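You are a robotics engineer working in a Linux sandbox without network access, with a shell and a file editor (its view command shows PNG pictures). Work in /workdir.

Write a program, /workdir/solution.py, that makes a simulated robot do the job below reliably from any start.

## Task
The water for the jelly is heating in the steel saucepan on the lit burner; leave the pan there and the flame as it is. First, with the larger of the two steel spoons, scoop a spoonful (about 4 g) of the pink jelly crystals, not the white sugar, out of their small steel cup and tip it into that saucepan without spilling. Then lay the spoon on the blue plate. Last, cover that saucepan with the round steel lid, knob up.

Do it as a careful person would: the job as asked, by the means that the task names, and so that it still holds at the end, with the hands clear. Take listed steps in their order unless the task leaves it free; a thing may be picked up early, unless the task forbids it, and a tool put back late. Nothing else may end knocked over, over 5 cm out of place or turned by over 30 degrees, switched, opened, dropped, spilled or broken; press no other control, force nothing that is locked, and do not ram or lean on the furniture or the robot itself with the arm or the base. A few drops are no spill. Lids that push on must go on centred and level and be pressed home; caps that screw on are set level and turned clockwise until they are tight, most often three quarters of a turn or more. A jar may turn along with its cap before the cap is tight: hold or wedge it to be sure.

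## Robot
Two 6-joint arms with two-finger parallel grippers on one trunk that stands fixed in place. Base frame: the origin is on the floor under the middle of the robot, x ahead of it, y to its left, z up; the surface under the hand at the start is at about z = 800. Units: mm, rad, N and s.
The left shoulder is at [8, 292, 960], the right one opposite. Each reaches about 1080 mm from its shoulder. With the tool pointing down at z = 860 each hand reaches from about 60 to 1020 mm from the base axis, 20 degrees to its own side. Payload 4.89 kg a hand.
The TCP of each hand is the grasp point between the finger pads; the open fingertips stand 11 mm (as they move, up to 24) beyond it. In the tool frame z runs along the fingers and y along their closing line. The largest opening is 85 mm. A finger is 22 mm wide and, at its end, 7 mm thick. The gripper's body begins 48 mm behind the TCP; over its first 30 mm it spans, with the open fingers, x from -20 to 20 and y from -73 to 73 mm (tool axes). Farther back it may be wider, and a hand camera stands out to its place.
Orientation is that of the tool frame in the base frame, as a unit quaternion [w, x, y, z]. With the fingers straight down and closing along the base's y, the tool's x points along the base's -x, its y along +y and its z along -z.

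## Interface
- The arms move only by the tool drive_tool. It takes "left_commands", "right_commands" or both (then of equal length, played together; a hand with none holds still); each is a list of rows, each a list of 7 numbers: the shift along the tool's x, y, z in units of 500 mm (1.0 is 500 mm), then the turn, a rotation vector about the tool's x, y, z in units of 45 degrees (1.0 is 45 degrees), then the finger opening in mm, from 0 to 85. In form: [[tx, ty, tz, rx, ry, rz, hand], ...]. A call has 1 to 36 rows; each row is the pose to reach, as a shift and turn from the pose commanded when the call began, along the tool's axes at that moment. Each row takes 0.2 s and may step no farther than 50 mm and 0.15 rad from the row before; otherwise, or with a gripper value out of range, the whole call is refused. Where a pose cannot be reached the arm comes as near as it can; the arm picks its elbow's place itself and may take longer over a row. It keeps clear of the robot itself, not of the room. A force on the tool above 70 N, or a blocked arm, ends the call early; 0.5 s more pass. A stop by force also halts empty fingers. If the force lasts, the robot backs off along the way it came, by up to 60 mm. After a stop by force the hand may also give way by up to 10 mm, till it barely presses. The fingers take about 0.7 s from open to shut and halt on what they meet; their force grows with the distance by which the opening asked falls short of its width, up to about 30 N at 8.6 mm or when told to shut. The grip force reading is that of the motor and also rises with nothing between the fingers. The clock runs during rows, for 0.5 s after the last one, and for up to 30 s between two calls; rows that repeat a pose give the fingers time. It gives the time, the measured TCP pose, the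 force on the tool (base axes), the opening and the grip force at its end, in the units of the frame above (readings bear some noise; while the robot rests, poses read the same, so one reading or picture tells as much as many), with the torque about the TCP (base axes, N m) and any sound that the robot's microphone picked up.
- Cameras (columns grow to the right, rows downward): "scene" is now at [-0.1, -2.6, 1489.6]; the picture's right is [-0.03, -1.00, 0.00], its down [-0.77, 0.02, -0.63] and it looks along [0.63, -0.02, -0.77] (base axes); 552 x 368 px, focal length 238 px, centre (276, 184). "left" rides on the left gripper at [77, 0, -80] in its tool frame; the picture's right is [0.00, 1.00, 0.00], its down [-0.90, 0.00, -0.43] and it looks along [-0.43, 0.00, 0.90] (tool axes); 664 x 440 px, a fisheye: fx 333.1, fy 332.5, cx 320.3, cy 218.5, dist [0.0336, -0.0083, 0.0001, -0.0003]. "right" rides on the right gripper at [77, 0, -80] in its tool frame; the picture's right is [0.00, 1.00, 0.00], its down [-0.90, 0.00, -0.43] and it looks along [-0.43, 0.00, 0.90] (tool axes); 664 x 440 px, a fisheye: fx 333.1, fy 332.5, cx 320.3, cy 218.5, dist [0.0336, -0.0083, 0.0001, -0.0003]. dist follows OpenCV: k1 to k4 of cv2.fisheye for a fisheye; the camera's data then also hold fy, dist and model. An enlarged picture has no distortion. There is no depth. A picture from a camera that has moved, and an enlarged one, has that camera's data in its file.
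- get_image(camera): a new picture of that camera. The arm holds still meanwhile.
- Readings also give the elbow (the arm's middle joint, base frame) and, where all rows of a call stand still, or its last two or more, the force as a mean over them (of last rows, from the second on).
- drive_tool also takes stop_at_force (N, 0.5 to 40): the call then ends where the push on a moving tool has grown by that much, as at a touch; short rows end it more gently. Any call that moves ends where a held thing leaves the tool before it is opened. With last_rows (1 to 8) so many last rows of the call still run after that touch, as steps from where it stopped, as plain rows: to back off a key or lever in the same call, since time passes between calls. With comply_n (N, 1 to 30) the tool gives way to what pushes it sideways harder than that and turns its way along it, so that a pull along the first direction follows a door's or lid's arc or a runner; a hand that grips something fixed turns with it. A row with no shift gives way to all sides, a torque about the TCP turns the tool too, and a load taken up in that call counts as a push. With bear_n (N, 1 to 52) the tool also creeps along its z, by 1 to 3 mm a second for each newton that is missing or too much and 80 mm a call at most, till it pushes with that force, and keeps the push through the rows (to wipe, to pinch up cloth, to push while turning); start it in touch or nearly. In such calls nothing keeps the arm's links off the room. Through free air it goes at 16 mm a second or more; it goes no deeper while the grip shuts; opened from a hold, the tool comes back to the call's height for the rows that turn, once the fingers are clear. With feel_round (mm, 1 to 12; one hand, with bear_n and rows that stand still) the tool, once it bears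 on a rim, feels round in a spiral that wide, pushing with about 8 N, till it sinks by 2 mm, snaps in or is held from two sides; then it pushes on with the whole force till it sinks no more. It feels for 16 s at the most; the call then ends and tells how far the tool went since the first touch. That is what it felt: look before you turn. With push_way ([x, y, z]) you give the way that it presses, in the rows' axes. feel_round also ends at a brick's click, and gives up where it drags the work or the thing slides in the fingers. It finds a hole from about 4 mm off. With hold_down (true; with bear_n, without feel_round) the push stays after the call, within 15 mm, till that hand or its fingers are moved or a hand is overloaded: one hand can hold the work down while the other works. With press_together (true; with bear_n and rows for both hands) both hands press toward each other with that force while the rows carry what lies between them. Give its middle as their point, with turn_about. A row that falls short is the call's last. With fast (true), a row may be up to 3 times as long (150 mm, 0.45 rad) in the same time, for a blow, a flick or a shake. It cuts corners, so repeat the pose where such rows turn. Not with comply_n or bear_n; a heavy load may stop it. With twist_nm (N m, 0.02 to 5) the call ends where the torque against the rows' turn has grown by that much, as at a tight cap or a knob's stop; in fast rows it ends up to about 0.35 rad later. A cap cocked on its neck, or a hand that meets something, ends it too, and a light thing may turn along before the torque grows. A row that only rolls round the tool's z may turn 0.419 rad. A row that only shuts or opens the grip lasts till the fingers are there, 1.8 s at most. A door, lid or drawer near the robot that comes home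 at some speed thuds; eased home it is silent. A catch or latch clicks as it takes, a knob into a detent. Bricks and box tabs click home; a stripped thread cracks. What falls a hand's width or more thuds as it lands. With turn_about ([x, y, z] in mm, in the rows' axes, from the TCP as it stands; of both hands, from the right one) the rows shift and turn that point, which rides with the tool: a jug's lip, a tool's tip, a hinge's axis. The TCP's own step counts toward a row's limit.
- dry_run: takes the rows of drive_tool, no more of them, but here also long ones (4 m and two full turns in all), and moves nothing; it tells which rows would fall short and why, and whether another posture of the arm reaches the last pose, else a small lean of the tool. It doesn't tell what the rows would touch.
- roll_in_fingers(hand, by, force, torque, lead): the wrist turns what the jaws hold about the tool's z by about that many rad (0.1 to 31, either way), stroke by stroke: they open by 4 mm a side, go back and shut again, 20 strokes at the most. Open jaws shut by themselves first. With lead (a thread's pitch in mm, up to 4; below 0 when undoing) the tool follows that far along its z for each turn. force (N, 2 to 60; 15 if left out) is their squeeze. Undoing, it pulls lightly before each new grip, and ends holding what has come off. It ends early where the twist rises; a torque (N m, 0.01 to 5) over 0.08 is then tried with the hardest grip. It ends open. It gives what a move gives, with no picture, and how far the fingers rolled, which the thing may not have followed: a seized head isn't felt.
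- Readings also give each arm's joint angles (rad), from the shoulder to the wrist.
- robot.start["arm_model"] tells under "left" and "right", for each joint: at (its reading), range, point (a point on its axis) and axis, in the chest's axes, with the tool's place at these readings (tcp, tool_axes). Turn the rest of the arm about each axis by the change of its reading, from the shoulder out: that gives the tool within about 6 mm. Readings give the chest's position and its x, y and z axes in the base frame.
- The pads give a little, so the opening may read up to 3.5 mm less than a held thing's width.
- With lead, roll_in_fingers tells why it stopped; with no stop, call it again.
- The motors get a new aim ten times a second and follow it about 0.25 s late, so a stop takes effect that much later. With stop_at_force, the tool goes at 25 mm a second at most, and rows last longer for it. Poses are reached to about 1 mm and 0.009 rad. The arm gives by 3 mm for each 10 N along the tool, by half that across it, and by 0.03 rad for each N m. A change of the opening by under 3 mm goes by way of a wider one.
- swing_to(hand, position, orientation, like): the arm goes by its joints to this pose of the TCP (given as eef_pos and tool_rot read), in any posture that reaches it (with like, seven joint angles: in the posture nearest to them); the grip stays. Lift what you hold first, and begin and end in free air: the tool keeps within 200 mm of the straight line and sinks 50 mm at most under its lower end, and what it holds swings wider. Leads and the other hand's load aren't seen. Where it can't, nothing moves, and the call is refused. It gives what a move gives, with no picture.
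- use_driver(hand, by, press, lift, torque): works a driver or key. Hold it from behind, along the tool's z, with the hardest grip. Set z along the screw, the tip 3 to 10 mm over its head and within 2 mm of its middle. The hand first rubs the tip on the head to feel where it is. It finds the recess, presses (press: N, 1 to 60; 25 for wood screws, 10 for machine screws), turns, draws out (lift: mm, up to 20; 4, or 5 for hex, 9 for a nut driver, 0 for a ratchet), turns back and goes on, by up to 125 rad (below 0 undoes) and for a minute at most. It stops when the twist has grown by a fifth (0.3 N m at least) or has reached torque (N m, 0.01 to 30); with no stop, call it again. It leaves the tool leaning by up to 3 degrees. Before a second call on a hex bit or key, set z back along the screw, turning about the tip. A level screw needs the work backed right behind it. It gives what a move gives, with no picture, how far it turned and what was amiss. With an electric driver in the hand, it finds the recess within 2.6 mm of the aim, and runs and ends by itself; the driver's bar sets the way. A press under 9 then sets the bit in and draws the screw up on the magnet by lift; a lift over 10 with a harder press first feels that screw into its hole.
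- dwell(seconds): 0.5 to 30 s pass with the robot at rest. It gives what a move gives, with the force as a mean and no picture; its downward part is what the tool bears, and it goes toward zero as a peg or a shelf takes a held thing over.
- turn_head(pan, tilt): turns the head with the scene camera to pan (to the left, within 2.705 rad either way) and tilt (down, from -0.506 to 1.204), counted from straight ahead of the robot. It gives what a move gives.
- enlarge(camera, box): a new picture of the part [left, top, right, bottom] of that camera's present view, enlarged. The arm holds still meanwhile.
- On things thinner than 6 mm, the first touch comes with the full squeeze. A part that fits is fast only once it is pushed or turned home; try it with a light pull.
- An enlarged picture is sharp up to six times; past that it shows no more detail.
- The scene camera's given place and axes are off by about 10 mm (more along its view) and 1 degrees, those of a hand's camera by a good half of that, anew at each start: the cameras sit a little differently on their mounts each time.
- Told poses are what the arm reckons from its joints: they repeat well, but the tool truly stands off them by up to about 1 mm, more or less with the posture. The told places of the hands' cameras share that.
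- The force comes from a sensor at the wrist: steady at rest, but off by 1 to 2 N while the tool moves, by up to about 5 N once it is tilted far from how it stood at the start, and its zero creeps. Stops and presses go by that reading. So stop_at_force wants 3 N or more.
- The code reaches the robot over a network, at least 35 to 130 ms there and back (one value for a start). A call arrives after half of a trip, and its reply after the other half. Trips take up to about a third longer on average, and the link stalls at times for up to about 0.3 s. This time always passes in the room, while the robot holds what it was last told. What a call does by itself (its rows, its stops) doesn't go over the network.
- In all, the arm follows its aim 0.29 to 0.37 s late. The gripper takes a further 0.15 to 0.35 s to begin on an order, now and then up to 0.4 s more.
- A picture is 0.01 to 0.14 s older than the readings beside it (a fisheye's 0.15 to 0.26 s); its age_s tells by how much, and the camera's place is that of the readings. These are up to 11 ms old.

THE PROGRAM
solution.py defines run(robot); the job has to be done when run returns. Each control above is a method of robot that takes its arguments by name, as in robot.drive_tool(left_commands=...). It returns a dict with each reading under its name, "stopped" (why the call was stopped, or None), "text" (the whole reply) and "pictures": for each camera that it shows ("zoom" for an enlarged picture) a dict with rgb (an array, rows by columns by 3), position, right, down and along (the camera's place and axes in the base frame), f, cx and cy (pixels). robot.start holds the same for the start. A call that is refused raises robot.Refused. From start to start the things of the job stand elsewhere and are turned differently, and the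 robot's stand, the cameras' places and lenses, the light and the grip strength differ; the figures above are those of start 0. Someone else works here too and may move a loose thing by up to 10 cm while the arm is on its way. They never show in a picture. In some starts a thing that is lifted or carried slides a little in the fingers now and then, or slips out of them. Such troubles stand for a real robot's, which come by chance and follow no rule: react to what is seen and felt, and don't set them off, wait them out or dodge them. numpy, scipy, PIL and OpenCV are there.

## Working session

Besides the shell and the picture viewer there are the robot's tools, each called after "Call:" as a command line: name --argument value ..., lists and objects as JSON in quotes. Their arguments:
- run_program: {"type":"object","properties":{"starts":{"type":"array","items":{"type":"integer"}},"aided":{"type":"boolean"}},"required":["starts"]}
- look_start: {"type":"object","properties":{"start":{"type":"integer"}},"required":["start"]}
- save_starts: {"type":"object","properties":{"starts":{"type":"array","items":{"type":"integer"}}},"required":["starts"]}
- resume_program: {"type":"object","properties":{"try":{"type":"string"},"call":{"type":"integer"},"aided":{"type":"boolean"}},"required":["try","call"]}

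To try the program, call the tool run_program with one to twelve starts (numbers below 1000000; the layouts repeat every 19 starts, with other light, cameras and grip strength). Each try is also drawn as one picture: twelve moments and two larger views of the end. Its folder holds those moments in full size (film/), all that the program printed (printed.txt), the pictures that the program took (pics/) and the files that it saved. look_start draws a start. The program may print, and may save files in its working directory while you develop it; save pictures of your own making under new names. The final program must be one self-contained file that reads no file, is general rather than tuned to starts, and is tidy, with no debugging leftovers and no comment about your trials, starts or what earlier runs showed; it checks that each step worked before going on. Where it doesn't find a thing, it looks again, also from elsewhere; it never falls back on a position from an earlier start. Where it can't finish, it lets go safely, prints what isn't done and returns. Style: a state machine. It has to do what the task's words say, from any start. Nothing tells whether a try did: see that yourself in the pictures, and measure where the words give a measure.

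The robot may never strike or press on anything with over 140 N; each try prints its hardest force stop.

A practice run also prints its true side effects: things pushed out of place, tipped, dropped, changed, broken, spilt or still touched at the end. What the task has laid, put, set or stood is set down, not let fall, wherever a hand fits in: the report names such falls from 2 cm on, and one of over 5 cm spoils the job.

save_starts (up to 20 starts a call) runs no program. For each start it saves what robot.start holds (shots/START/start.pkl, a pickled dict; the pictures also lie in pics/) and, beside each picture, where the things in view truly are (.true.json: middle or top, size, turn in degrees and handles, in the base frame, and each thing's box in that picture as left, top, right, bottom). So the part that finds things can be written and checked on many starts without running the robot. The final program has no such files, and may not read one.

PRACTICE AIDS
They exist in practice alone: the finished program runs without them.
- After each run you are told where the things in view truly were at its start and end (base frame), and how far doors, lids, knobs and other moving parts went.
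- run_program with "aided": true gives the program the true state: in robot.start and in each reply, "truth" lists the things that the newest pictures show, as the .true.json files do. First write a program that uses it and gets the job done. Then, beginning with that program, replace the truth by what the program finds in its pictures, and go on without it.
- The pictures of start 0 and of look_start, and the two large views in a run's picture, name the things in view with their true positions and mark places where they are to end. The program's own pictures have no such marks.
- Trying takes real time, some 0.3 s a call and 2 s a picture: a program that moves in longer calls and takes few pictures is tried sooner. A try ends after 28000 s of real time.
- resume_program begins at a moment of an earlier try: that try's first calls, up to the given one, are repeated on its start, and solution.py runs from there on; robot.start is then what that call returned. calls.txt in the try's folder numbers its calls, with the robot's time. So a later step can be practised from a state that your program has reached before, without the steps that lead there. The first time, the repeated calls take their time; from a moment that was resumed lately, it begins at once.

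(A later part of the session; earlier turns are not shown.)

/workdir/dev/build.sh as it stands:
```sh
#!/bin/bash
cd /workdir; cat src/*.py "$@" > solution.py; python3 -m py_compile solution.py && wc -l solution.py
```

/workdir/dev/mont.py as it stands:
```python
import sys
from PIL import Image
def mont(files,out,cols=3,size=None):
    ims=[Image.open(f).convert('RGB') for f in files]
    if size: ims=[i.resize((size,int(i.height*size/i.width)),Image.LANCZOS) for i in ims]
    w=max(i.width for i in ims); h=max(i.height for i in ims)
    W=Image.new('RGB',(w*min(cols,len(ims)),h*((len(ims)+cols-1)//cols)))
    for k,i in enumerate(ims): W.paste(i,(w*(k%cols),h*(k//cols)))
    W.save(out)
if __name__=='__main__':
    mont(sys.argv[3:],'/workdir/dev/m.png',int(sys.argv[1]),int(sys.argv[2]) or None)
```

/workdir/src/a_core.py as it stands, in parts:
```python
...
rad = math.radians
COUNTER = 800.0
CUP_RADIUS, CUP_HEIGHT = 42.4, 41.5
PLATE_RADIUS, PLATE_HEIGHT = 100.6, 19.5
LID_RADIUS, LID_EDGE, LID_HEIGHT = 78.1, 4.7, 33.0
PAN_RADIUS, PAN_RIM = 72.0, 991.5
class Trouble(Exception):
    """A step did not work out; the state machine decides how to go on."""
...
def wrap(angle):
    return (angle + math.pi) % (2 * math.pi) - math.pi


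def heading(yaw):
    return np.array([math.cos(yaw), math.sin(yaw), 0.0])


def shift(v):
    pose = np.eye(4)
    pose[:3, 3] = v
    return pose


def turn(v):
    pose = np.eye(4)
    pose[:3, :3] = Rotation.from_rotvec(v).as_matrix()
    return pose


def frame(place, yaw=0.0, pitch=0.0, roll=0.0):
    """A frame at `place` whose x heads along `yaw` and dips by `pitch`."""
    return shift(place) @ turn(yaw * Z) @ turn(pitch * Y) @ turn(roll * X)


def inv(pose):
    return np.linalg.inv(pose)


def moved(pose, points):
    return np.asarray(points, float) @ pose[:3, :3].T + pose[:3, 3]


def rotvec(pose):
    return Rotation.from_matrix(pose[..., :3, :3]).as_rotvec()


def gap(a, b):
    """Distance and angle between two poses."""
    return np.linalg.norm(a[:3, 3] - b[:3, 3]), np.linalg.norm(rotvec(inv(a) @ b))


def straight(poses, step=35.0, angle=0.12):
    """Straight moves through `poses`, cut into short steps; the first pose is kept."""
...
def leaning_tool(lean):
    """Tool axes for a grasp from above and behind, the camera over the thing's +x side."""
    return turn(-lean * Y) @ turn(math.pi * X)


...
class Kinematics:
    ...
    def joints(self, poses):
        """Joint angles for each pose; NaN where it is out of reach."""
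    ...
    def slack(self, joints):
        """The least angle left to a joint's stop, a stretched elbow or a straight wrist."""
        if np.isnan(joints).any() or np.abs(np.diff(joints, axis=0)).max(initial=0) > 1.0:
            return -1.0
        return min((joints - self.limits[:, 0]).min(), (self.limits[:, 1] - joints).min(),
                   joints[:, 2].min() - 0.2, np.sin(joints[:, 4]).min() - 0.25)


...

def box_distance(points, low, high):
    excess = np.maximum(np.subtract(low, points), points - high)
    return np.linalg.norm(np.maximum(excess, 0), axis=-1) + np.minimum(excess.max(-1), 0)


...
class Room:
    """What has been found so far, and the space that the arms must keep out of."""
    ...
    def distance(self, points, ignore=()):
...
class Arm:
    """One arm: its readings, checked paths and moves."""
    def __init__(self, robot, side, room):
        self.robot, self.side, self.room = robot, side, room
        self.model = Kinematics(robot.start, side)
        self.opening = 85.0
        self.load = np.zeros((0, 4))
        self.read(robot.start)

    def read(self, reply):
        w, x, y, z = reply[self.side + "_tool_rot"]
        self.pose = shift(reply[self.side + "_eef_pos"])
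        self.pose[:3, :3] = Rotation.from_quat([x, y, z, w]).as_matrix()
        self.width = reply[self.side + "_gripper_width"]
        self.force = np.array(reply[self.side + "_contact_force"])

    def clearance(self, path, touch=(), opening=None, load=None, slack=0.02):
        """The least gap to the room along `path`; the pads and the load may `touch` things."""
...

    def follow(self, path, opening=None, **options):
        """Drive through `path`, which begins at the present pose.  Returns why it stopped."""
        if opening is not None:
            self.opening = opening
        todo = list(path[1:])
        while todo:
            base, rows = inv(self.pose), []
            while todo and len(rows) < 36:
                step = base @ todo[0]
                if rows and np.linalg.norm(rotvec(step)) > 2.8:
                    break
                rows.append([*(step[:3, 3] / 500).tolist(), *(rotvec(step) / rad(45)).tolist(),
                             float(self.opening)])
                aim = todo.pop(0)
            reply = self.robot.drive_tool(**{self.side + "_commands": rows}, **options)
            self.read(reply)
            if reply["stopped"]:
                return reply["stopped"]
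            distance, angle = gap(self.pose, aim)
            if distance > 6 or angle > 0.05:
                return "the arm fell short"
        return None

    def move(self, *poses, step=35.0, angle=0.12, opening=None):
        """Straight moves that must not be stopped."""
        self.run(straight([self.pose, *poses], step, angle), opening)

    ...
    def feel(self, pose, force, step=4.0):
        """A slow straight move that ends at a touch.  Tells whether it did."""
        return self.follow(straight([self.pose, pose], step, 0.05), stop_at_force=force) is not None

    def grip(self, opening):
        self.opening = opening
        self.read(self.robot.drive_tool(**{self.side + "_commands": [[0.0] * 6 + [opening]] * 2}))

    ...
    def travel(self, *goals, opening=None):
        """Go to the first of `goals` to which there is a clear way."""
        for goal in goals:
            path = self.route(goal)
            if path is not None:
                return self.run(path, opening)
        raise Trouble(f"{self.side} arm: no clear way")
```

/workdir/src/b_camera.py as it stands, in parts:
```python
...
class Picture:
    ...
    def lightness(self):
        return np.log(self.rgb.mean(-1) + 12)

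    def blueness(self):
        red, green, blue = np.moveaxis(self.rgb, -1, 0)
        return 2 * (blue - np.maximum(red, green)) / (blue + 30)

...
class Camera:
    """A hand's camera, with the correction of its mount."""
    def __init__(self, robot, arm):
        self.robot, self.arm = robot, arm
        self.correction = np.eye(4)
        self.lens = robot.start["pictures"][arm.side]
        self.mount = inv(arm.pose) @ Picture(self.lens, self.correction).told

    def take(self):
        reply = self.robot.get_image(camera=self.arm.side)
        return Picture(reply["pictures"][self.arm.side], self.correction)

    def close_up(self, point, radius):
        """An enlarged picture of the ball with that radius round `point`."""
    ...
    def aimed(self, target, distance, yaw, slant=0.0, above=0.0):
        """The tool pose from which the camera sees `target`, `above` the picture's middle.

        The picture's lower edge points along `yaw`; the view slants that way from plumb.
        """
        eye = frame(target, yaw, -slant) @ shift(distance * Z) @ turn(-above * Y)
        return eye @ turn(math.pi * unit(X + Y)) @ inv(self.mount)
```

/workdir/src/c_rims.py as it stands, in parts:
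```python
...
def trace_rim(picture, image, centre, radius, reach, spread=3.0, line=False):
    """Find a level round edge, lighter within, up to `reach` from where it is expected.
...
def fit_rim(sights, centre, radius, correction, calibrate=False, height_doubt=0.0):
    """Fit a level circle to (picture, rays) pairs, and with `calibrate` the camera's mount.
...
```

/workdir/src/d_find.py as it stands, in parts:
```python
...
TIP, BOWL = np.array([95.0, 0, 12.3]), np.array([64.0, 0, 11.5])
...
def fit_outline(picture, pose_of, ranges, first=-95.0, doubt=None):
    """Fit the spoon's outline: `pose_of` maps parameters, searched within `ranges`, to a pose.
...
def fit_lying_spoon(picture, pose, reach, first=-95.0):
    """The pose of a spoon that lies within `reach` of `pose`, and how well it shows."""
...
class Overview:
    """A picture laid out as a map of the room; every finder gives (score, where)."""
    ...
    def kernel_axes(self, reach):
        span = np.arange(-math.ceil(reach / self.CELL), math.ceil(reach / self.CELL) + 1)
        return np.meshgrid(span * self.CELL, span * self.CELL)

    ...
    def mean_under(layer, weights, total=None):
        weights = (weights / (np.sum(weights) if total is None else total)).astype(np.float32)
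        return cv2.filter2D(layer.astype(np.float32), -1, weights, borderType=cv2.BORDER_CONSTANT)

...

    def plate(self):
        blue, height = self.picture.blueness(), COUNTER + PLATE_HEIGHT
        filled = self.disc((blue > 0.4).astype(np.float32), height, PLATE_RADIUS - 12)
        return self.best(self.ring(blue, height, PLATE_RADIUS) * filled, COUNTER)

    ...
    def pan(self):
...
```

View /workdir/dev/m.png

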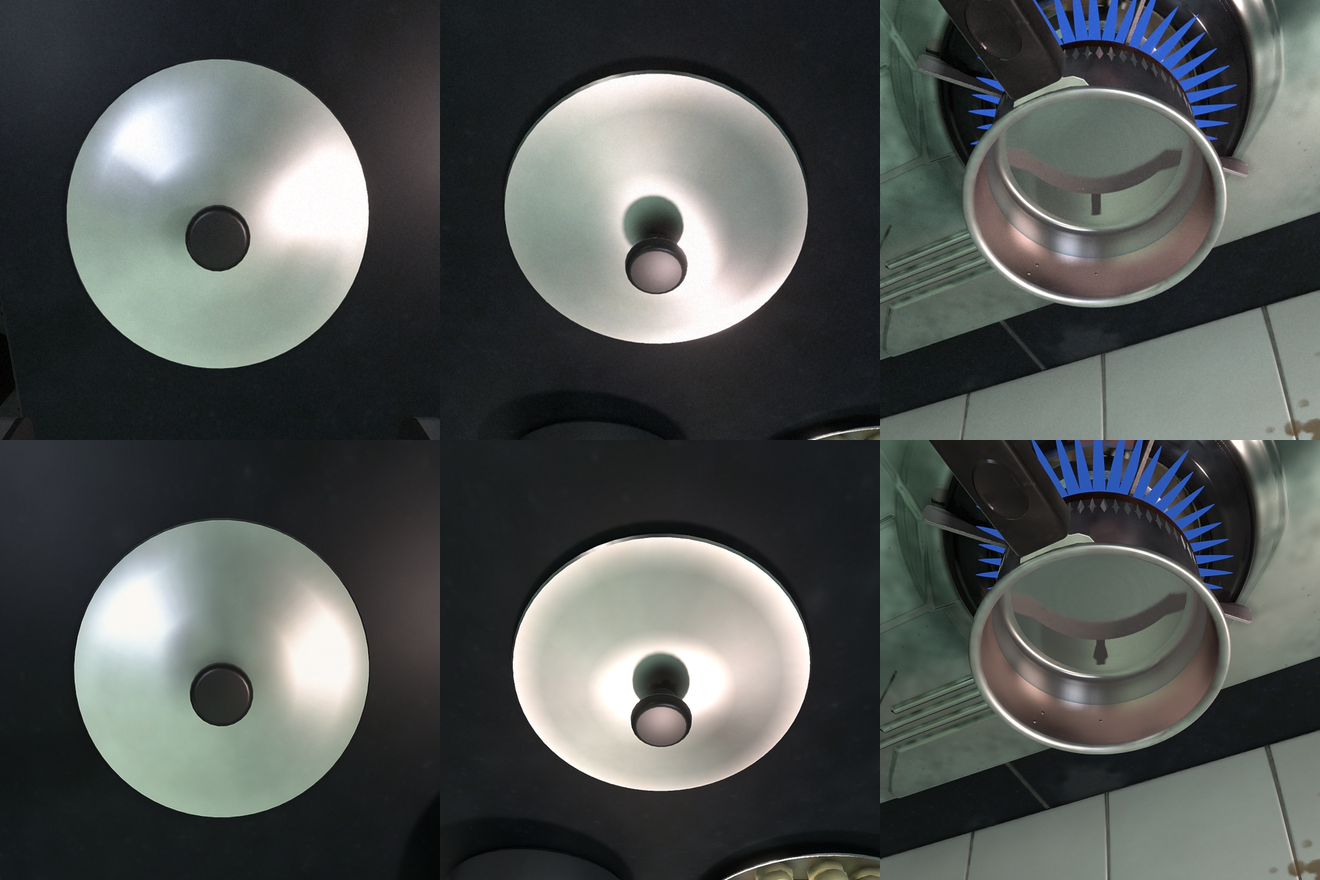

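```bash
cd /workdir && python3 - <<'EOF'
import re
p='src/a_core.py'; s=open(p).read()

s=s.replace('''        self.load = np.zeros((0, 4))
        self.read(robot.start)
''','''        self.let_go()
        self.read(robot.start)

    def hold(self, pose, spheres):
        """Note that the hand holds a thing of that shape at `pose` in the tool frame."""
        self.held, self.load = pose, carried(spheres, pose)

    def let_go(self):
        self.held, self.load = None, np.zeros((0, 4))

    def holding(self, pose, point=(0, 0, 0)):
        """The tool pose that puts that point of the held thing at `pose`."""
        return pose @ shift(np.negative(point)) @ inv(self.held)
''')
s=s.replace('''def box_distance(''','''def carried(spheres, pose):
    return np.c_[moved(pose, spheres[:, :3]), spheres[:, 3]]


def box_distance(''',1)
s=s.replace('''    def follow(self, path, opening=None, **options):''','''    def merit(self, poses, touch, opening=None, load=None, least=6):
        """How well the straight moves through `poses` suit the arm; 0 if they don't."""
        path = straight(poses, 25, 0.2)
        room = self.clearance(path, touch, opening, load, slack=0.06)
        if room < least:
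            return 0.0
        return min(room, 25) / 25 + min(self.model.slack(self.model.joints(path)), 0.3) / 0.3

    def follow(self, path, opening=None, **options):''')
open(p,'w').write(s)
EOF
cat > src/e_load.py <<'EOF'


# ---------------------------------------------------------------- the spoonful

def spoonful(picture, spoon):
    """The grams of crystals in the bowl of the spoon at that pose."""
    return 4.0
EOF
cat > src/f_job.py <<'EOF'


# ---------------------------------------------------------------- the job

# The spoon and the lid as spheres (x, y, z, radius) in their own frames.
SPOON_SPHERES = np.array([(-88, 0, 2, 7), (-68, 0, 2, 7), (-45, 0, 5, 7), (12, 0, 14, 5),
                          (28, 0, 15, 5), (46, 0, 8, 11), (62, 9, 7, 11), (62, -9, 7, 11),
                          (76, 5, 7, 11), (76, -5, 7, 11), (88, 0, 9, 8)], float)
LID_SPHERES = np.array([(*(70 * heading(a)[:2]), 6, 10) for a in np.radians(range(0, 360, 20))])
PINCH, KNOB = np.array([-9.0, 0, 10.5]), np.array([0, 0, 29.0])
LEAN = rad(40)
HEADINGS = np.radians(np.arange(-180, 180, 10))

# The scoop: the tip's place ahead of the cup's middle, its height, and the spoon's dip.
SCOOP = ((-3, 52, 55), (-3, 29, 55), (2, 16, 52), (12, 10, 43), (23, 11, 32), (27, 20, 24),
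         (28, 30, 16), (29, 40, 9), (29, 52, 0))

LEAST_SCORE = {"cup": 0.35, "plate": 0.3, "lid": 0.5, "spoon": 0.55}


def spoon_grasp(lean):
    """The tool's pose in the lying spoon's frame, the pads' corners just over the counter."""
    return shift((-13, 0, 1.0)) @ leaning_tool(lean) @ shift((11, 0, -24))


def lid_grasp():
    """The tool's pose in the lid's frame, the knob's head between the pads."""
    return shift(KNOB) @ leaning_tool(LEAN) @ shift((1.5, 0, -13))


def plumb(x, y, z):
    return frame((x, y, z)) @ turn(math.pi * Y)


class Job:
    """The state machine: each state is a method that returns the next one."""

    def __init__(self, robot):
        self.robot, self.room = robot, Room()
        self.right, self.left = (Arm(robot, side, self.room) for side in ("right", "left"))
        self.cameras = {arm: Camera(robot, arm) for arm in (self.right, self.left)}
        self.spoon = None
        self.depth = 0.0
        self.loaded = False
        self.todo = ["tip the crystals into the pan", "lay the spoon on the plate", "cover the pan"]

    def work(self):
        state, failures = self.survey, {}
        while state is not None:
            try:
                print("STATE", state.__name__)  # DEBUG
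                state = state()
            except (Trouble, self.robot.Refused) as trouble:
                print(f"{state.__name__}: {trouble}")
                failures[state] = failures.get(state, 0) + 1
                if state == self.give_up:
                    break
                state = self.recover if failures[state] < 4 else self.give_up
        print("Not done: " + "; ".join(self.todo) if self.todo else "Done.")

    # ---- looking

    def park(self, arm):
        side = 1 if arm is self.left else -1
        arm.travel(*(plumb(x, side * 500, 1250) for x in (380, 450)))

    def look(self, arm, target, distance, yaws=(0, 30, -30, 60, -60), slant=6, above=12):
        """Aim the arm's camera at `target` from the first of these sides that it can get to."""
        camera = self.cameras[arm]
        arm.travel(*(camera.aimed(target, distance + farther, rad(yaw), rad(slant + more), rad(above))
                     for more, farther in ((0, 0), (15, 0), (-15, 0), (15, 80), (30, 80))
                     for yaw in yaws))
        return camera

    def measure(self, camera, name, centre, reach):
        """The middle of the cup's, plate's, lid's or pan's rim, expected near `centre`."""
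        radius = {"cup": CUP_RADIUS, "plate": PLATE_RADIUS, "lid": LID_RADIUS, "pan": PAN_RADIUS}[name]
        picture = camera.close_up(centre, radius + reach + 10)
        image = picture.blueness() if name == "plate" else picture.lightness()
        rays, share = trace_rim(picture, image, centre, radius, reach, 2.0, line=name == "pan")
        print("measure", name, round(share, 2), end=" ")  # DEBUG
        if share < 0.4:
            raise Trouble(f"the {name} is not where it was")
        found, _, misfit = fit_rim([(picture, rays)], centre, radius, camera.correction)
        print(found.round(1), (found - centre).round(1), round(misfit, 2))  # DEBUG
        if misfit > 1.8:
            raise Trouble(f"the {name}'s rim does not show clearly")
        return found

    def measure_standing(self, camera, name, reach):
        rim = {"cup": CUP_HEIGHT, "plate": PLATE_HEIGHT, "lid": LID_EDGE}[name] * Z
        setattr(self.room, name, self.measure(camera, name, getattr(self.room, name) + rim, reach) - rim)

    def measure_pan(self, arm):
        side = 1 if arm is self.right else -1
        camera = self.look(arm, self.room.pan, 330, (side * 22, side * 10, side * 35), 32)
        self.room.pan = self.measure(camera, "pan", self.room.pan, 26)

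    def calibrate(self, arm, centre, radius, views):
        """Fit the camera's mount to views of one round edge; returns the edge's middle."""
        sights = []
        for view in views:
            camera = self.look(arm, centre, *view)
            picture = camera.close_up(centre, radius + 32)
            rays, share = trace_rim(picture, picture.lightness(), centre, radius, 26, 5)
            print("view", round(share, 2), end=" ")  # DEBUG
            if share < 0.5:
                raise Trouble("the thing looked at is not where it was")
            sights.append((picture, rays))
        centre, correction, misfit = fit_rim(sights, centre, radius, None, calibrate=True)
        print("calibrated", centre.round(1), correction[:3, 3].round(1), round(misfit, 2))  # DEBUG
        if misfit > 0.9:
            raise Trouble("the views do not agree")
        camera.correction, camera.calibrated = correction, True
        return centre

    def survey(self):
        """Find the loose things from above, from more places if need be."""
        wanted = ["cup", "plate"] + ["lid"] * (self.left.held is None)
        wanted += ["spoon"] * (self.right.held is None and len(self.todo) > 1)
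        found = {name: (0.0, None) for name in wanted}
        for count, (arm, x, y) in enumerate((
                (self.right, 480, -160), (self.left, 480, 330), (self.right, 600, -20),
                (self.left, 600, 450), (self.right, 420, -380), (self.left, 400, 100))):
            missing = [name for name in wanted if found[name][0] < LEAST_SCORE[name]]
            if not missing and count >= 2:
                break
            if arm is self.right and self.loaded:
                continue
            if count >= 2:
                self.park(self.left if arm is self.right else self.right)
            arm.travel(plumb(x, y, 1260))
            view = Overview(self.cameras[arm].take(), (230, y - 560), (840, y + 560))
            for name in wanted:
                found[name] = max(found[name], getattr(view, name)(), key=lambda f: f[0])
        print({n: (round(f[0], 2), (f[1][:2, 3] if n == "spoon" else f[1][:2]).round()) for n, f in found.items()})  # DEBUG
        for name, (score, place) in found.items():
            if score < LEAST_SCORE[name]:
                raise Trouble(f"the {name} is not to be seen")
            setattr(self if name == "spoon" else self.room, name, place)
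        return self.find_pan if self.room.pan is None else self.resume

    def find_pan(self):
        """The pan is the one with the flame round it."""
        self.park(self.left)
        for y, yaw in ((0, 15), (-150, 0), (150, 30)):
            camera = self.look(self.right, np.array([860.0, y, 950]), 500, (yaw, 0), 40, 10)
            score, place = Overview(camera.take(), (600, y - 450), (1150, y + 450)).pan()
            print("pan", round(score, 2), place)  # DEBUG
            if score > 0.35:
                self.room.pan = place
                return self.resume
        raise Trouble("no pan on a lit burner is to be seen")

    def resume(self):
        """Go on with the first thing that is not done."""
        if len(self.todo) > 1:
            self.park(self.left)
            if not self.cameras[self.right].calibrated:
                return self.calibrate_right
            if self.right.held is None:
                return self.take_spoon
            return self.lay_spoon if len(self.todo) == 2 else self.pour if self.loaded else self.scoop
        self.park(self.right)
        if not self.todo:
            return self.park(self.left)
        if not self.cameras[self.left].calibrated:
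            return self.calibrate_left
        return self.take_lid if self.left.held is None else self.cover

    def calibrate_right(self):
        rim = CUP_HEIGHT * Z
        self.room.cup = self.calibrate(self.right, self.room.cup + rim, CUP_RADIUS, (
            (400, (30, 0), 15, 15), (210, (-60, -80, -40), 10, 10),
            (210, (120, 100, 140), 10, 10), (210, (30, 0, 60), 25, 20))) - rim
        self.measure_pan(self.right)
        return self.take_spoon

    def calibrate_left(self):
        rim = LID_EDGE * Z
        self.room.lid = self.calibrate(self.left, self.room.lid + rim, LID_RADIUS, (
            (420, (0, -30), 10, 15), (260, (90, 70, 110), 10, 12),
            (260, (-90, -70, -110), 10, 12), (260, (0, -30, 30), 35, 15))) - rim
        self.measure_pan(self.left)
        return self.take_lid

    # ---- the spoon

    def see_lying_spoon(self, picture, reach, first=-95.0):
        pose, share = fit_lying_spoon(picture, self.spoon, reach, first)
        print("spoon", pose[:3, 3].round(1), np.degrees(rotvec(pose))[2].round(1), round(share, 2))  # DEBUG
        if share < 0.6:
            raise Trouble("the spoon is not where it was")
        self.spoon = pose

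    def plan_spoon_grasp(self, lying, lean):
        """The clearest (merit, hover, grasp, opening, way out), or None."""
        arm, grasp, plans = self.right, spoon_grasp(lean), []
        load = carried(SPOON_SPHERES, inv(grasp))
        for skew in (0, 4, -4, 8, -8):
            spoon = lying @ shift(PINCH) @ turn(rad(skew) * Z) @ shift(-PINCH)
            down = spoon @ grasp
            for back in (0, 25, 50):
                hover = spoon @ shift((-back, 0, 45)) @ grasp
                out = [down, spoon @ shift((0, 0, 5)) @ grasp, spoon @ shift((-back, 0, 8)) @ grasp,
                       hover]
                leaving = arm.clearance(straight(out, 12), ("counter",), 8, load)
                for opening in (34, 22):
                    coming = arm.clearance(straight([hover, down], 12), ("counter",), opening)
                    merit = min(coming, leaving, 12) - 0.5 * abs(skew) - 0.02 * back + 0.05 * opening
                    if min(coming, leaving) > 2:
                        plans.append((merit, hover, down, opening, out))
        return max(plans, key=lambda plan: plan[0], default=None)

    def take_spoon(self):
        """Pinch the handle from behind; a more upright hand does it where there is no room."""
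        arm = self.right
        camera = self.look(arm, moved(self.spoon, PINCH), 300)
        self.see_lying_spoon(camera.close_up(moved(self.spoon, PINCH), 145), 20)
        for lean in np.radians((40, 25, 10, -5, -20)):
            plan = self.plan_spoon_grasp(self.spoon, lean)
            if plan:
                break
        else:
            raise Trouble("no room to grasp the spoon")
        arm.travel(plan[1], opening=plan[3])
        self.see_lying_spoon(camera.close_up(moved(self.spoon, (35, 0, 10)), 85), 6, -25)
        plan = self.plan_spoon_grasp(self.spoon, lean)
        if not plan:
            raise Trouble("no room to grasp the spoon")
        _, hover, down, opening, out = plan
        arm.move(hover, opening=opening)
        if arm.feel(down, 6):
            print("touched", arm.pose[:3, 3] - down[:3, 3])  # DEBUG
            if gap(arm.pose, down)[0] > 4:
                raise Trouble("something is in the fingers' way")
            arm.move(shift(Z) @ arm.pose)
        arm.grip(0)
        print("gripped", np.degrees(lean), arm.width, arm.force)  # DEBUG
        if not 4 < arm.width < 15:
            raise Trouble("the fingers missed the spoon")
        arm.hold(inv(spoon_grasp(lean)), SPOON_SPHERES)
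        arm.taken_at = down
        arm.move(*out[1:], step=15)
        self.see_spoon_in_hand()
        if len(self.todo) == 2:
            return self.lay_spoon
        return self.scoop if lean == LEAN else self.turn_spoon

    def see_spoon_in_hand(self):
        """Measure how the spoon sits in the fingers; returns the picture."""
        arm = self.right
        before = arm.pose @ arm.held
        picture = self.cameras[arm].close_up(moved(before, (55, 0, 12)), 62)

        def pose_of(p):
            return (before @ frame(PINCH + (p[0], 0, p[3]), p[2] / 75, p[1] / 75, p[4] / 20)
                    @ shift(-PINCH))

        best, share = fit_outline(picture, pose_of, np.array([10.0, 12, 3, 0, 0]), 5,
                                  np.array([6.0, 6, 2, 1.5, 0.5]))
        print("in hand", best.round(1), round(share, 2), arm.width)  # DEBUG
        if share < 0.45:
            raise Trouble("the spoon is not in the fingers as it was")
        arm.hold(inv(arm.pose) @ pose_of(best), SPOON_SPHERES)
        return picture

    def turn_spoon(self):
        """Lay the spoon on a bare patch of the counter where it can be taken from behind."""
        arm = self.right
        place = self.spoon[:3, 3] * (1, 1, 0) + COUNTER * Z
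        view = Overview(self.look(arm, place, 380).take(), place[:2] - 300, place[:2] + 300)
        spots = sorted(((math.hypot(dx, dy) / 100 + abs(spin), dx, dy, spin) for spin in HEADINGS[::3]
                        for dx in range(-120, 121, 30) for dy in range(-120, 121, 30)))
        yaw, clutter = rotvec(self.spoon)[2], view.clutter()
        for _, dx, dy, spin in spots:
            spot = frame(place + (dx, dy, 0), yaw + spin)
            outline = moved(spot, SPOON_SPHERES[:, :3])
            if (outline[:, 0].min() < self.room.pan[0] - 470
                    or self.room.distance(outline, ("counter",)).min() < 35
                    or view.at(clutter, outline).any()):
                continue
            down = arm.holding(spot)
            if (arm.merit([shift(50 * Z) @ down, down], ("counter",), 34, least=12)
                    and arm.merit([spot @ spoon_grasp(LEAN)] * 2, ("counter",), 34, least=12)):
                self.set_down(arm, down, 30)
                self.spoon = spot
                return self.take_spoon
        raise Trouble("no free spot to turn the spoon on")

    def set_down(self, arm, pose, opening):
        """Lower what the arm holds to about `pose` till it touches, let go and rise."""
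        arm.travel(shift(45 * Z) @ pose)
        arm.move(shift(14 * Z) @ pose)
        touched = arm.feel(shift(-6 * Z) @ pose, 4, step=2.0)
        print("set down", touched, (arm.pose - pose)[:3, 3].round(1), arm.force)  # DEBUG
        self.release(arm, opening)

    @staticmethod
    def release(arm, opening):
        arm.grip(opening)
        arm.let_go()
        arm.move(shift(15 * Z) @ arm.pose, shift(60 * Z) @ arm.pose, step=15)

    def over_cup(self, yaw, ahead, height, dip, point=TIP):
        place = self.room.cup + ahead * heading(yaw) + height * Z
        return self.right.holding(frame(place, yaw, rad(dip)), point)

    def scoop_poses(self, yaw):
        return [self.over_cup(yaw, ahead, height - self.depth * (height < 25), dip)
                for ahead, height, dip in SCOOP]

    def settle_poses(self, yaw):
        return [self.over_cup(yaw, 0, height, dip, BOWL) for height, dip in ((66, -8), (76, -17), (76, 0))]

    def pour_poses(self, yaw, side):
        return [self.right.holding(frame(self.room.pan + height * Z, yaw, rad(dip), side * rad(roll)), BOWL)
                for height, dip, roll in ((75, 0, 0), (38, 4, 0), (24, 22, 30), (18, 35, 70),
                                          (18, 35, 108))]

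    def carry_path(self, start, goal):
        """A clear path for the level, loaded spoon; None if there is none."""
        for back in (0, 60, 120):
            aside = shift(-back * X) @ start
            top = shift((goal[2, 3] - start[2, 3]) * Z) @ aside
            path = straight([start, shift(15 * Z) @ aside, top, goal], 22, 0.06)
            if self.right.clearance(path, ("cup",)) > 10:
                return path
        return None

    def plan_transfer(self):
        """The headings for scooping and pouring, and the way to roll, with most room to spare."""
        arm = self.right
        scoops = [(arm.merit([self.over_cup(yaw, 0, 85, 28, BOWL), *self.scoop_poses(yaw),
                              *self.settle_poses(yaw)], ("cup", "counter")), yaw) for yaw in HEADINGS]
        pours = [(arm.merit(self.pour_poses(yaw, side), ("pan",)), yaw, side)
                 for yaw in HEADINGS for side in (1, -1)]
        pairs = sorted(((a + b - 0.2 * abs(wrap(scoop - pour)), scoop, pour, side)
                        for a, scoop in scoops if a for b, pour, side in pours if b), reverse=True)
        for _, scoop, pour, side in pairs[:80]:
            if self.carry_path(self.settle_poses(scoop)[-1], self.pour_poses(pour, side)[0]) is not None:
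                return scoop, (pour, side)
        raise Trouble("no way from the cup to the pan")

    def scoop(self):
        """Draw the bowl through the crystals and let the heap settle in it."""
        arm, camera = self.right, self.cameras[self.right]
        self.scoop_yaw, self.pour_way = self.plan_transfer()
        arm.travel(self.over_cup(self.scoop_yaw, -45, 85, 28, BOWL))
        self.measure_standing(camera, "cup", 20)
        self.see_spoon_in_hand()
        arm.move(self.scoop_poses(self.scoop_yaw)[0], step=15)
        self.measure_standing(camera, "cup", 6)
        stopped = arm.follow(straight([arm.pose, *self.scoop_poses(self.scoop_yaw)], 4, 0.05),
                             stop_at_force=12)
        if stopped:
            raise Trouble(f"the spoon caught in the cup: {stopped}")
        self.loaded = True
        arm.move(*self.settle_poses(self.scoop_yaw), step=6, angle=0.06)
        return self.weigh

    def weigh(self):
        arm = self.right
        picture = self.cameras[arm].close_up(moved(arm.pose @ arm.held, BOWL), 45)
        print("spoonful", spoonful(picture, arm.pose @ arm.held))  # DEBUG
        return self.pour

    def pour(self):
        """Carry the spoon level to the pan, turn it over low in the pan, and see it empty."""
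        arm, camera = self.right, self.cameras[self.right]
        path = self.carry_path(arm.pose, self.pour_poses(*self.pour_way)[0])
        if path is None:
            raise Trouble("no way from here to the pan")
        arm.run(path)
        self.measure(camera, "pan", self.room.pan, 14)
        poses = self.pour_poses(*self.pour_way)
        arm.move(*poses[1:], step=10, angle=0.09)
        self.robot.dwell(seconds=0.5)
        arm.move(*poses[-2::-1])
        self.loaded = False
        camera.close_up(moved(arm.pose @ arm.held, BOWL), 62)
        self.todo.pop(0)
        return self.lay_spoon

    def lay_spoon(self):
        """Lay the spoon across the plate's middle and see it there."""
        arm, camera = self.right, self.cameras[self.right]

        def laid(yaw):
            return arm.holding(frame(self.room.plate + 13 * Z, yaw, rad(2.5)))

        now = rotvec(arm.pose @ arm.held)[2]
        merit, yaw = max((arm.merit([shift(110 * Z) @ laid(yaw), laid(yaw)], ("plate", "counter"), 30)
                          * (1 - 0.05 * abs(wrap(yaw - now))), yaw) for yaw in HEADINGS)
        if not merit:
            raise Trouble("no room to lay the spoon on the plate")
        arm.travel(shift(110 * Z) @ laid(yaw))
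        self.measure_standing(camera, "plate", 26)
        self.see_spoon_in_hand()
        self.spoon = laid(yaw) @ arm.held
        self.set_down(arm, laid(yaw), 30)
        return self.check_spoon

    def check_spoon(self):
        camera = self.look(self.right, self.room.plate, 300)
        self.measure_standing(camera, "plate", 14)
        self.see_lying_spoon(camera.close_up(self.spoon[:3, 3], 130), 14)
        if np.linalg.norm((self.spoon[:3, 3] - self.room.plate)[:2]) > 25:
            return self.take_spoon
        self.todo.pop(0)
        return self.resume

    # ---- the lid

    def lid_pose(self, place, yaw):
        return frame(place, yaw) @ lid_grasp()

    def take_lid(self):
        """Take the lid by its knob, with the hand leaning so that it reaches the pan."""
        arm, camera = self.left, self.cameras[self.left]

        def way(yaw):
            down = self.lid_pose(self.room.lid, yaw)
            return [shift(70 * Z) @ down, down]

        merit, yaw = max((arm.merit(way(yaw), ("lid", "counter"), 55) * (1 - 0.05 * abs(yaw + 0.5)), yaw)
                         for yaw in HEADINGS)
        if not merit:
            raise Trouble("no room to grasp the lid")
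        arm.travel(way(yaw)[0], opening=55)
        self.measure_standing(camera, "lid", 20)
        hover, down = way(yaw)
        arm.move(hover, shift(25 * Z) @ down)
        if arm.feel(down, 6):
            raise Trouble("something is in the fingers' way")
        arm.grip(0)
        print("gripped", np.degrees(yaw), arm.width, arm.force)  # DEBUG
        if not 22 < arm.width < 34:
            raise Trouble("the fingers missed the knob")
        arm.hold(inv(arm.pose) @ frame(self.room.lid, yaw), LID_SPHERES)
        arm.taken_at, self.room.lid = down, None
        arm.move(shift(10 * Z) @ down, shift(45 * Z) @ down, step=12)
        self.see_lid_in_hand()
        return self.cover

    def see_lid_in_hand(self):
        arm = self.left
        self.cameras[arm].take()

    def cover(self):
        """Set the lid level on the pan's rim."""
        arm = self.left

        def seated(yaw):
            return arm.holding(frame(self.room.pan, yaw))

        merit, yaw = max((arm.merit([shift(60 * Z) @ seated(yaw), seated(yaw)], ("pan", "handle")), yaw)
                         for yaw in HEADINGS)
        print("cover", merit, np.degrees(yaw))  # DEBUG
        if not merit:
            raise Trouble("no room to set the lid on the pan")
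        arm.travel(shift(60 * Z) @ seated(yaw))
        self.see_lid_in_hand()
        arm.move(shift(14 * Z) @ seated(yaw), step=15)
        touched = arm.feel(shift(-12 * Z) @ seated(yaw), 4, step=2.0)
        print("lid down", touched, (arm.pose - seated(yaw))[:3, 3].round(1), arm.force)  # DEBUG
        self.release(arm, 55)
        self.room.lid = self.room.pan.copy()
        return self.check_lid

    def check_lid(self):
        camera = self.look(self.left, self.room.pan, 300, (-22, -10, -35), 25)
        self.measure(camera, "lid", self.room.pan + 2 * Z, 14)
        self.todo.pop(0)
        return self.resume

    # ---- when something goes wrong

    def recover(self):
        """See what the hands still hold, lift them clear, and look round again."""
        reply = self.robot.dwell(seconds=0.5)
        for arm, thinnest in ((self.right, 4), (self.left, 10)):
            arm.read(reply)
            if arm.held is not None and arm.width < thinnest:
                arm.let_go()
                self.loaded = False
            if arm.held is None and arm.opening < 20:
                arm.grip(arm.width + 20)
            if arm.clearance(arm.pose, slack=-1) < 30:
                arm.move(shift(60 * Z) @ arm.pose, step=15)
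        return self.survey

    def give_up(self):
        """Put back what the hands hold and take them out of the way."""
        for arm in (self.right, self.left):
            if arm.held is not None:
                self.set_down(arm, arm.taken_at, arm.width + 20)
            self.park(arm)


def run(robot):
    Job(robot).work()
EOF
python3 - <<'EOF'
p='/workdir/src/b_camera.py'; s=open(p).read()
s=s.replace("        self.correction = np.eye(4)\n","        self.correction, self.calibrated = np.eye(4), False\n")
open(p,'w').write(s)
p='/workdir/src/d_find.py'; s=open(p).read()
s=s.replace('''    def plate(self):''','''    def at(self, layer, points):
        cells = np.rint((points - self.grid[0, 0])[:, :2] / self.CELL).astype(int)
        return layer[cells[:, 1], cells[:, 0]]

    def clutter(self):
        """Where an edge shows within a finger's width, or nothing shows at all."""
        layer, inside = self.layer(self.light, COUNTER)
        edges = np.hypot(*np.gradient(cv2.GaussianBlur(layer, (0, 0), 1.5))) > 0.06
        return self.mean_under(edges | ~inside, np.hypot(*self.kernel_axes(24)) < 24) > 0.03

    def plate(self):''',1)
open(p,'w').write(s)
EOF
dev/build.sh
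```

```text
1210 solution.py
```

Call:
run_program --starts '[0]'

```text
start 0: the program ran to its end; ended at 214 s after 97 calls; force stops 0; side effects: none; picture: runs/008_start0/film.png
truly, at the start (base frame, mm): steel spoon middle [485.0, -45.0, 809.0], turned 3.0 degrees; steel cup of jelly crystals middle [496.0, 60.0, 821.0], turned 147.0 degrees; steel saucepan middle [797.0, 6.0, 970.0], turned 175.0 degrees; side plate middle [467.0, -272.0, 810.0], turned -16.0 degrees; saucepan lid middle [493.0, 371.0, 816.0], turned -9.0 degrees
truly, at the end (base frame, mm): steel spoon middle [467.0, -273.0, 822.0], turned 90.0 degrees; steel cup of jelly crystals middle [496.0, 60.0, 821.0], turned 147.0 degrees; steel saucepan middle [797.0, 6.0, 970.0], turned 175.0 degrees; side plate middle [467.0, -272.0, 810.0], turned -16.0 degrees; saucepan lid middle [863.0, 0.0, 1006.0], turned 80.0 degrees
truly, parts that move: left burner knob turns from 0 (shut) to 140 (open) degrees: 90 at the start, 90 to 90 on the way, 90 at the end; right burner knob turns from 0 (shut) to 140 (open) degrees: 0 at the start, 0 to 0 on the way, 0 at the end; right crockery cupboard door turns from 0 (shut) to 108 (open) degrees: 0 at the start, 0 to 0 on the way, 0 at the end
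STATE survey
{'cup': (0.81, array([492.,  60.])), 'plate': (0.74, array([ 470., -272.])), 'lid': (0.84, array([488., 368.])), 'spoon': (0.79, array([480., -46.]))}
STATE find_pan
pan 0.72 [870.    4.  991.5]
STATE resume
STATE calibrate_right
view 1.0 view 1.0 view 1.0 view 0.99 calibrated [496.7  58.8 841.5] [0.3 1.3 0.3] 0.14
measure pan 1.0 [867.7  -1.2 991.5] [-2.3 -5.2  0. ] 0.35
STATE take_spoon
spoon [485.  -47.6 800. ] 3.0 0.9
spoon [485.  -47.6 800. ] 3.0 0.0
take_spoon: the spoon is not where it was
STATE recover
STATE survey
{'cup': (0.79, array([490.,  56.])), 'plate': (0.73, array([ 468., -276.])), 'lid': (0.84, array([488., 366.])), 'spoon': (0.87, array([ 486., -138.]))}
STATE resume
STATE take_spoon
spoon [ 482.6 -133.9  800. ] -6.0 0.88
spoon [ 482.7 -134.5  800. ] -6.0 0.81
gripped 40.0 8.4 [0.4 1.4 1.9]
in hand [-1.1 -1.  -0.   1.4  3.6] 0.83 8.4
STATE scoop
measure cup 0.83 [496.5  58.8 841.5] [6.5 2.8 0. ] 0.17
in hand [-0.4  3.4  1.8 -0.3 -0.3] 0.72 8.4
measure cup 0.73 [496.7  58.9 841.5] [0.2 0.1 0. ] 0.04
STATE weigh
spoonful 4.0
STATE pour
measure pan 0.83 [866.1  -1.  991.5] [-1.7  0.2  0. ] 0.45
STATE lay_spoon
measure plate 0.61 [ 467.2 -273.6  819.5] [-0.8  2.4  0. ] 0.24
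in hand [ 0.3 -1.6 -1.6 -0.  -1.7] 0.84 8.4
set down True [-0.2 -0.2  2.1] [1.3 0.8 0.8]
STATE check_spoon
measure plate 1.0 [ 468.5 -274.5  819.5] [ 1.3 -0.9  0. ] 0.23
spoon [ 467.8 -275.9  813.1] 90.3 0.85
STATE resume
STATE calibrate_left
view 1.0 view 1.0 view 1.0 view 1.0 calibrated [492.8 369.8 804.7] [-2.8  8.3  1.9] 0.24
measure pan 1.0 [ 8.638e+02 -1.000e-01  9.915e+02] [-3.9  1.2  0. ] 0.64
STATE take_lid
measure lid 0.82 [491.6 368.7 804.7] [-1.2 -1.1  0. ] 0.32
gripped -59.99999999999999 30.7 [-0.9 -0.8  0.5]
STATE cover
cover 2.0 29.999999999999996
lid down True [ 0.1 -0.4 -1.6] [-0.1 -1.1  0.9]
STATE check_lid
measure lid 1.0 [863.8  -1.5 993.5] [-0.  -1.4  0. ] 0.32
STATE resume
Done.
```

View /workdir/runs/008_start0/film.png

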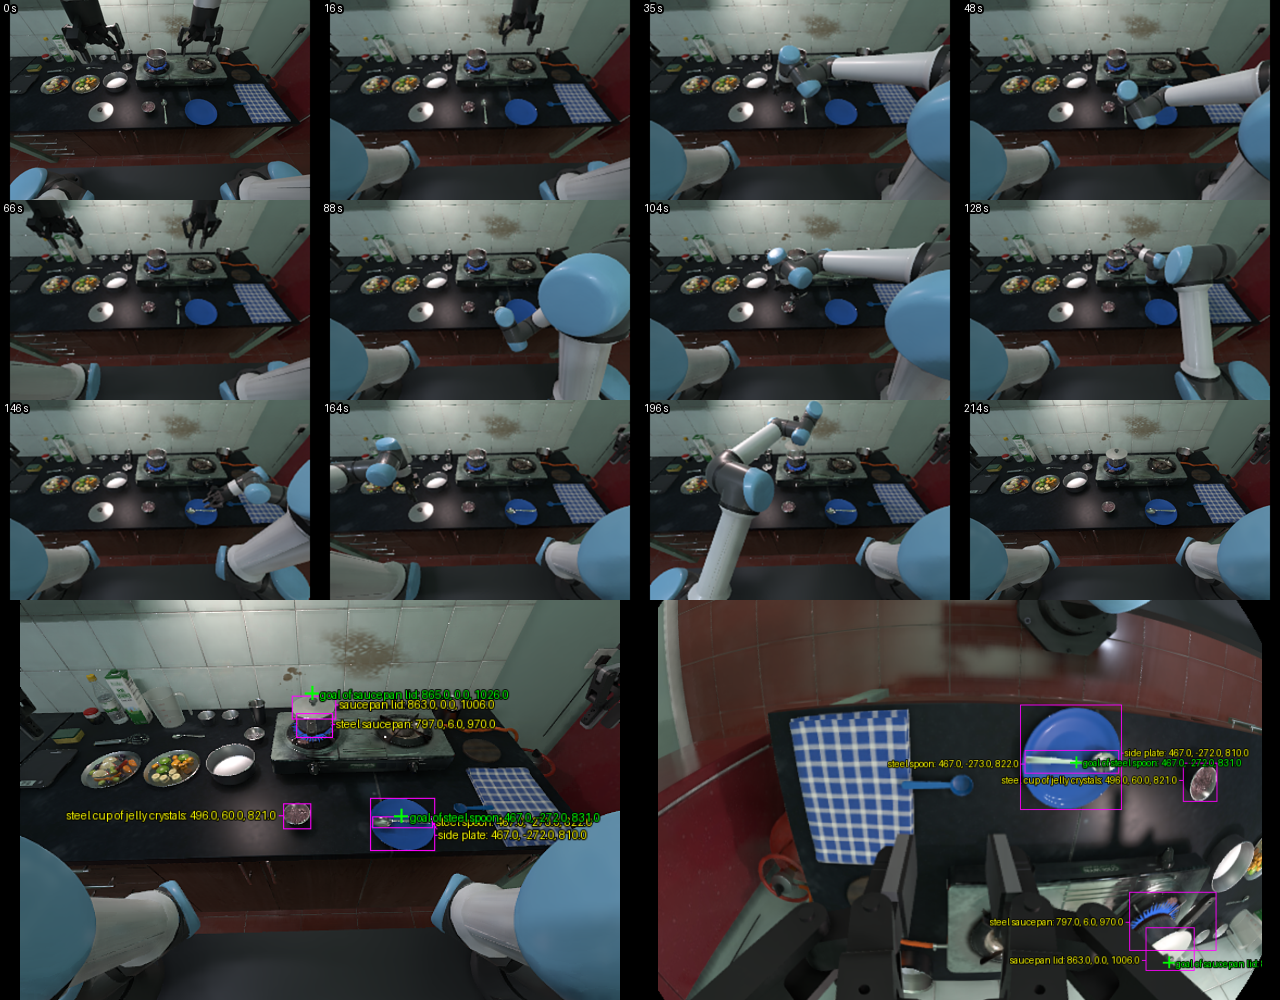

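```bash
cd /workdir && ls runs/008_start0/pics/*.png | xargs -n1 basename | tr '\n' ' '; cut -c1-110 runs/008_start0/calls.txt | sed -n '25,100p'
```

```text
000_left.png 000_right.png 000_scene.png 002_right.png 005_left.png 009_right.png 013_zoom.png 015_zoom.png 019_zoom.png 021_zoom.png 024_zoom.png 027_zoom.png 031_zoom.png 036_right.png 039_left.png 043_zoom.png 047_zoom.png 053_zoom.png 057_zoom.png 058_zoom.png 061_zoom.png 065_zoom.png 068_zoom.png 073_zoom.png 076_zoom.png 077_zoom.png 085_zoom.png 086_zoom.png 090_zoom.png 092_zoom.png 096_zoom.png 098_zoom.png 101_zoom.png 103_zoom.png 109_left.png 113_left.png 120_zoom.png 25 51.6 s dwell
26 56.8 s drive_tool
27 58.4 s drive_tool
28 58.5 s get_image
29 65.5 s drive_tool
30 65.6 s get_image
31 72.9 s drive_tool
32 75.1 s drive_tool
33 75.2 s enlarge
34 81.8 s drive_tool
35 83.1 s drive_tool
36 83.2 s enlarge
37 84.3 s drive_tool
38 87.5 s drive_tool
39 89.4 s drive_tool
40 91.2 s drive_tool
41 91.3 s enlarge
42 97.5 s drive_tool
43 102.1 s drive_tool
44 102.2 s enlarge
45 102.4 s enlarge
46 104.2 s drive_tool
47 104.3 s enlarge
48 112.0 s drive_tool
49 115.0 s drive_tool
50 115.1 s enlarge
51 121.3 s drive_tool
52 121.4 s enlarge
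53 127.8 s drive_tool
54 128.9 s dwell
55 133.8 s drive_tool
56 133.9 s enlarge
57 137.4 s drive_tool
58 137.7 s enlarge
59 137.8 s enlarge
60 139.1 s drive_tool
61 140.0 s drive_tool
62 142.4 s drive_tool
63 144.3 s drive_tool
64 145.9 s drive_tool
65 149.5 s drive_tool
66 149.7 s enlarge
67 149.8 s enlarge
68 153.1 s drive_tool
69 155.1 s drive_tool
70 155.2 s enlarge
71 158.6 s drive_tool
72 158.8 s enlarge
73 164.2 s drive_tool
74 165.6 s drive_tool
75 165.7 s enlarge
76 169.3 s drive_tool
77 169.4 s enlarge
78 173.5 s drive_tool
79 173.6 s enlarge
80 178.7 s drive_tool
81 178.8 s enlarge
82 180.3 s drive_tool
83 182.4 s drive_tool
84 184.2 s drive_tool
85 185.8 s drive_tool
86 185.9 s get_image
87 192.0 s drive_tool
88 196.2 s drive_tool
89 196.3 s get_image
90 197.9 s drive_tool
91 200.9 s drive_tool
92 202.5 s drive_tool
93 204.1 s drive_tool
94 208.9 s drive_tool
95 209.0 s enlarge
96 210.0 s drive_tool
97 214.4 s drive_tool
```

```bash
cd /workdir/runs/008_start0/pics && python3 ../../../dev/mont.py 4 330 053_zoom.png 057_zoom.png 058_zoom.png 061_zoom.png 065_zoom.png 068_zoom.png 073_zoom.png 076_zoom.png 086_zoom.png 103_zoom.png 109_left.png 113_left.png 120_zoom.png
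```

```text
(no output)
```

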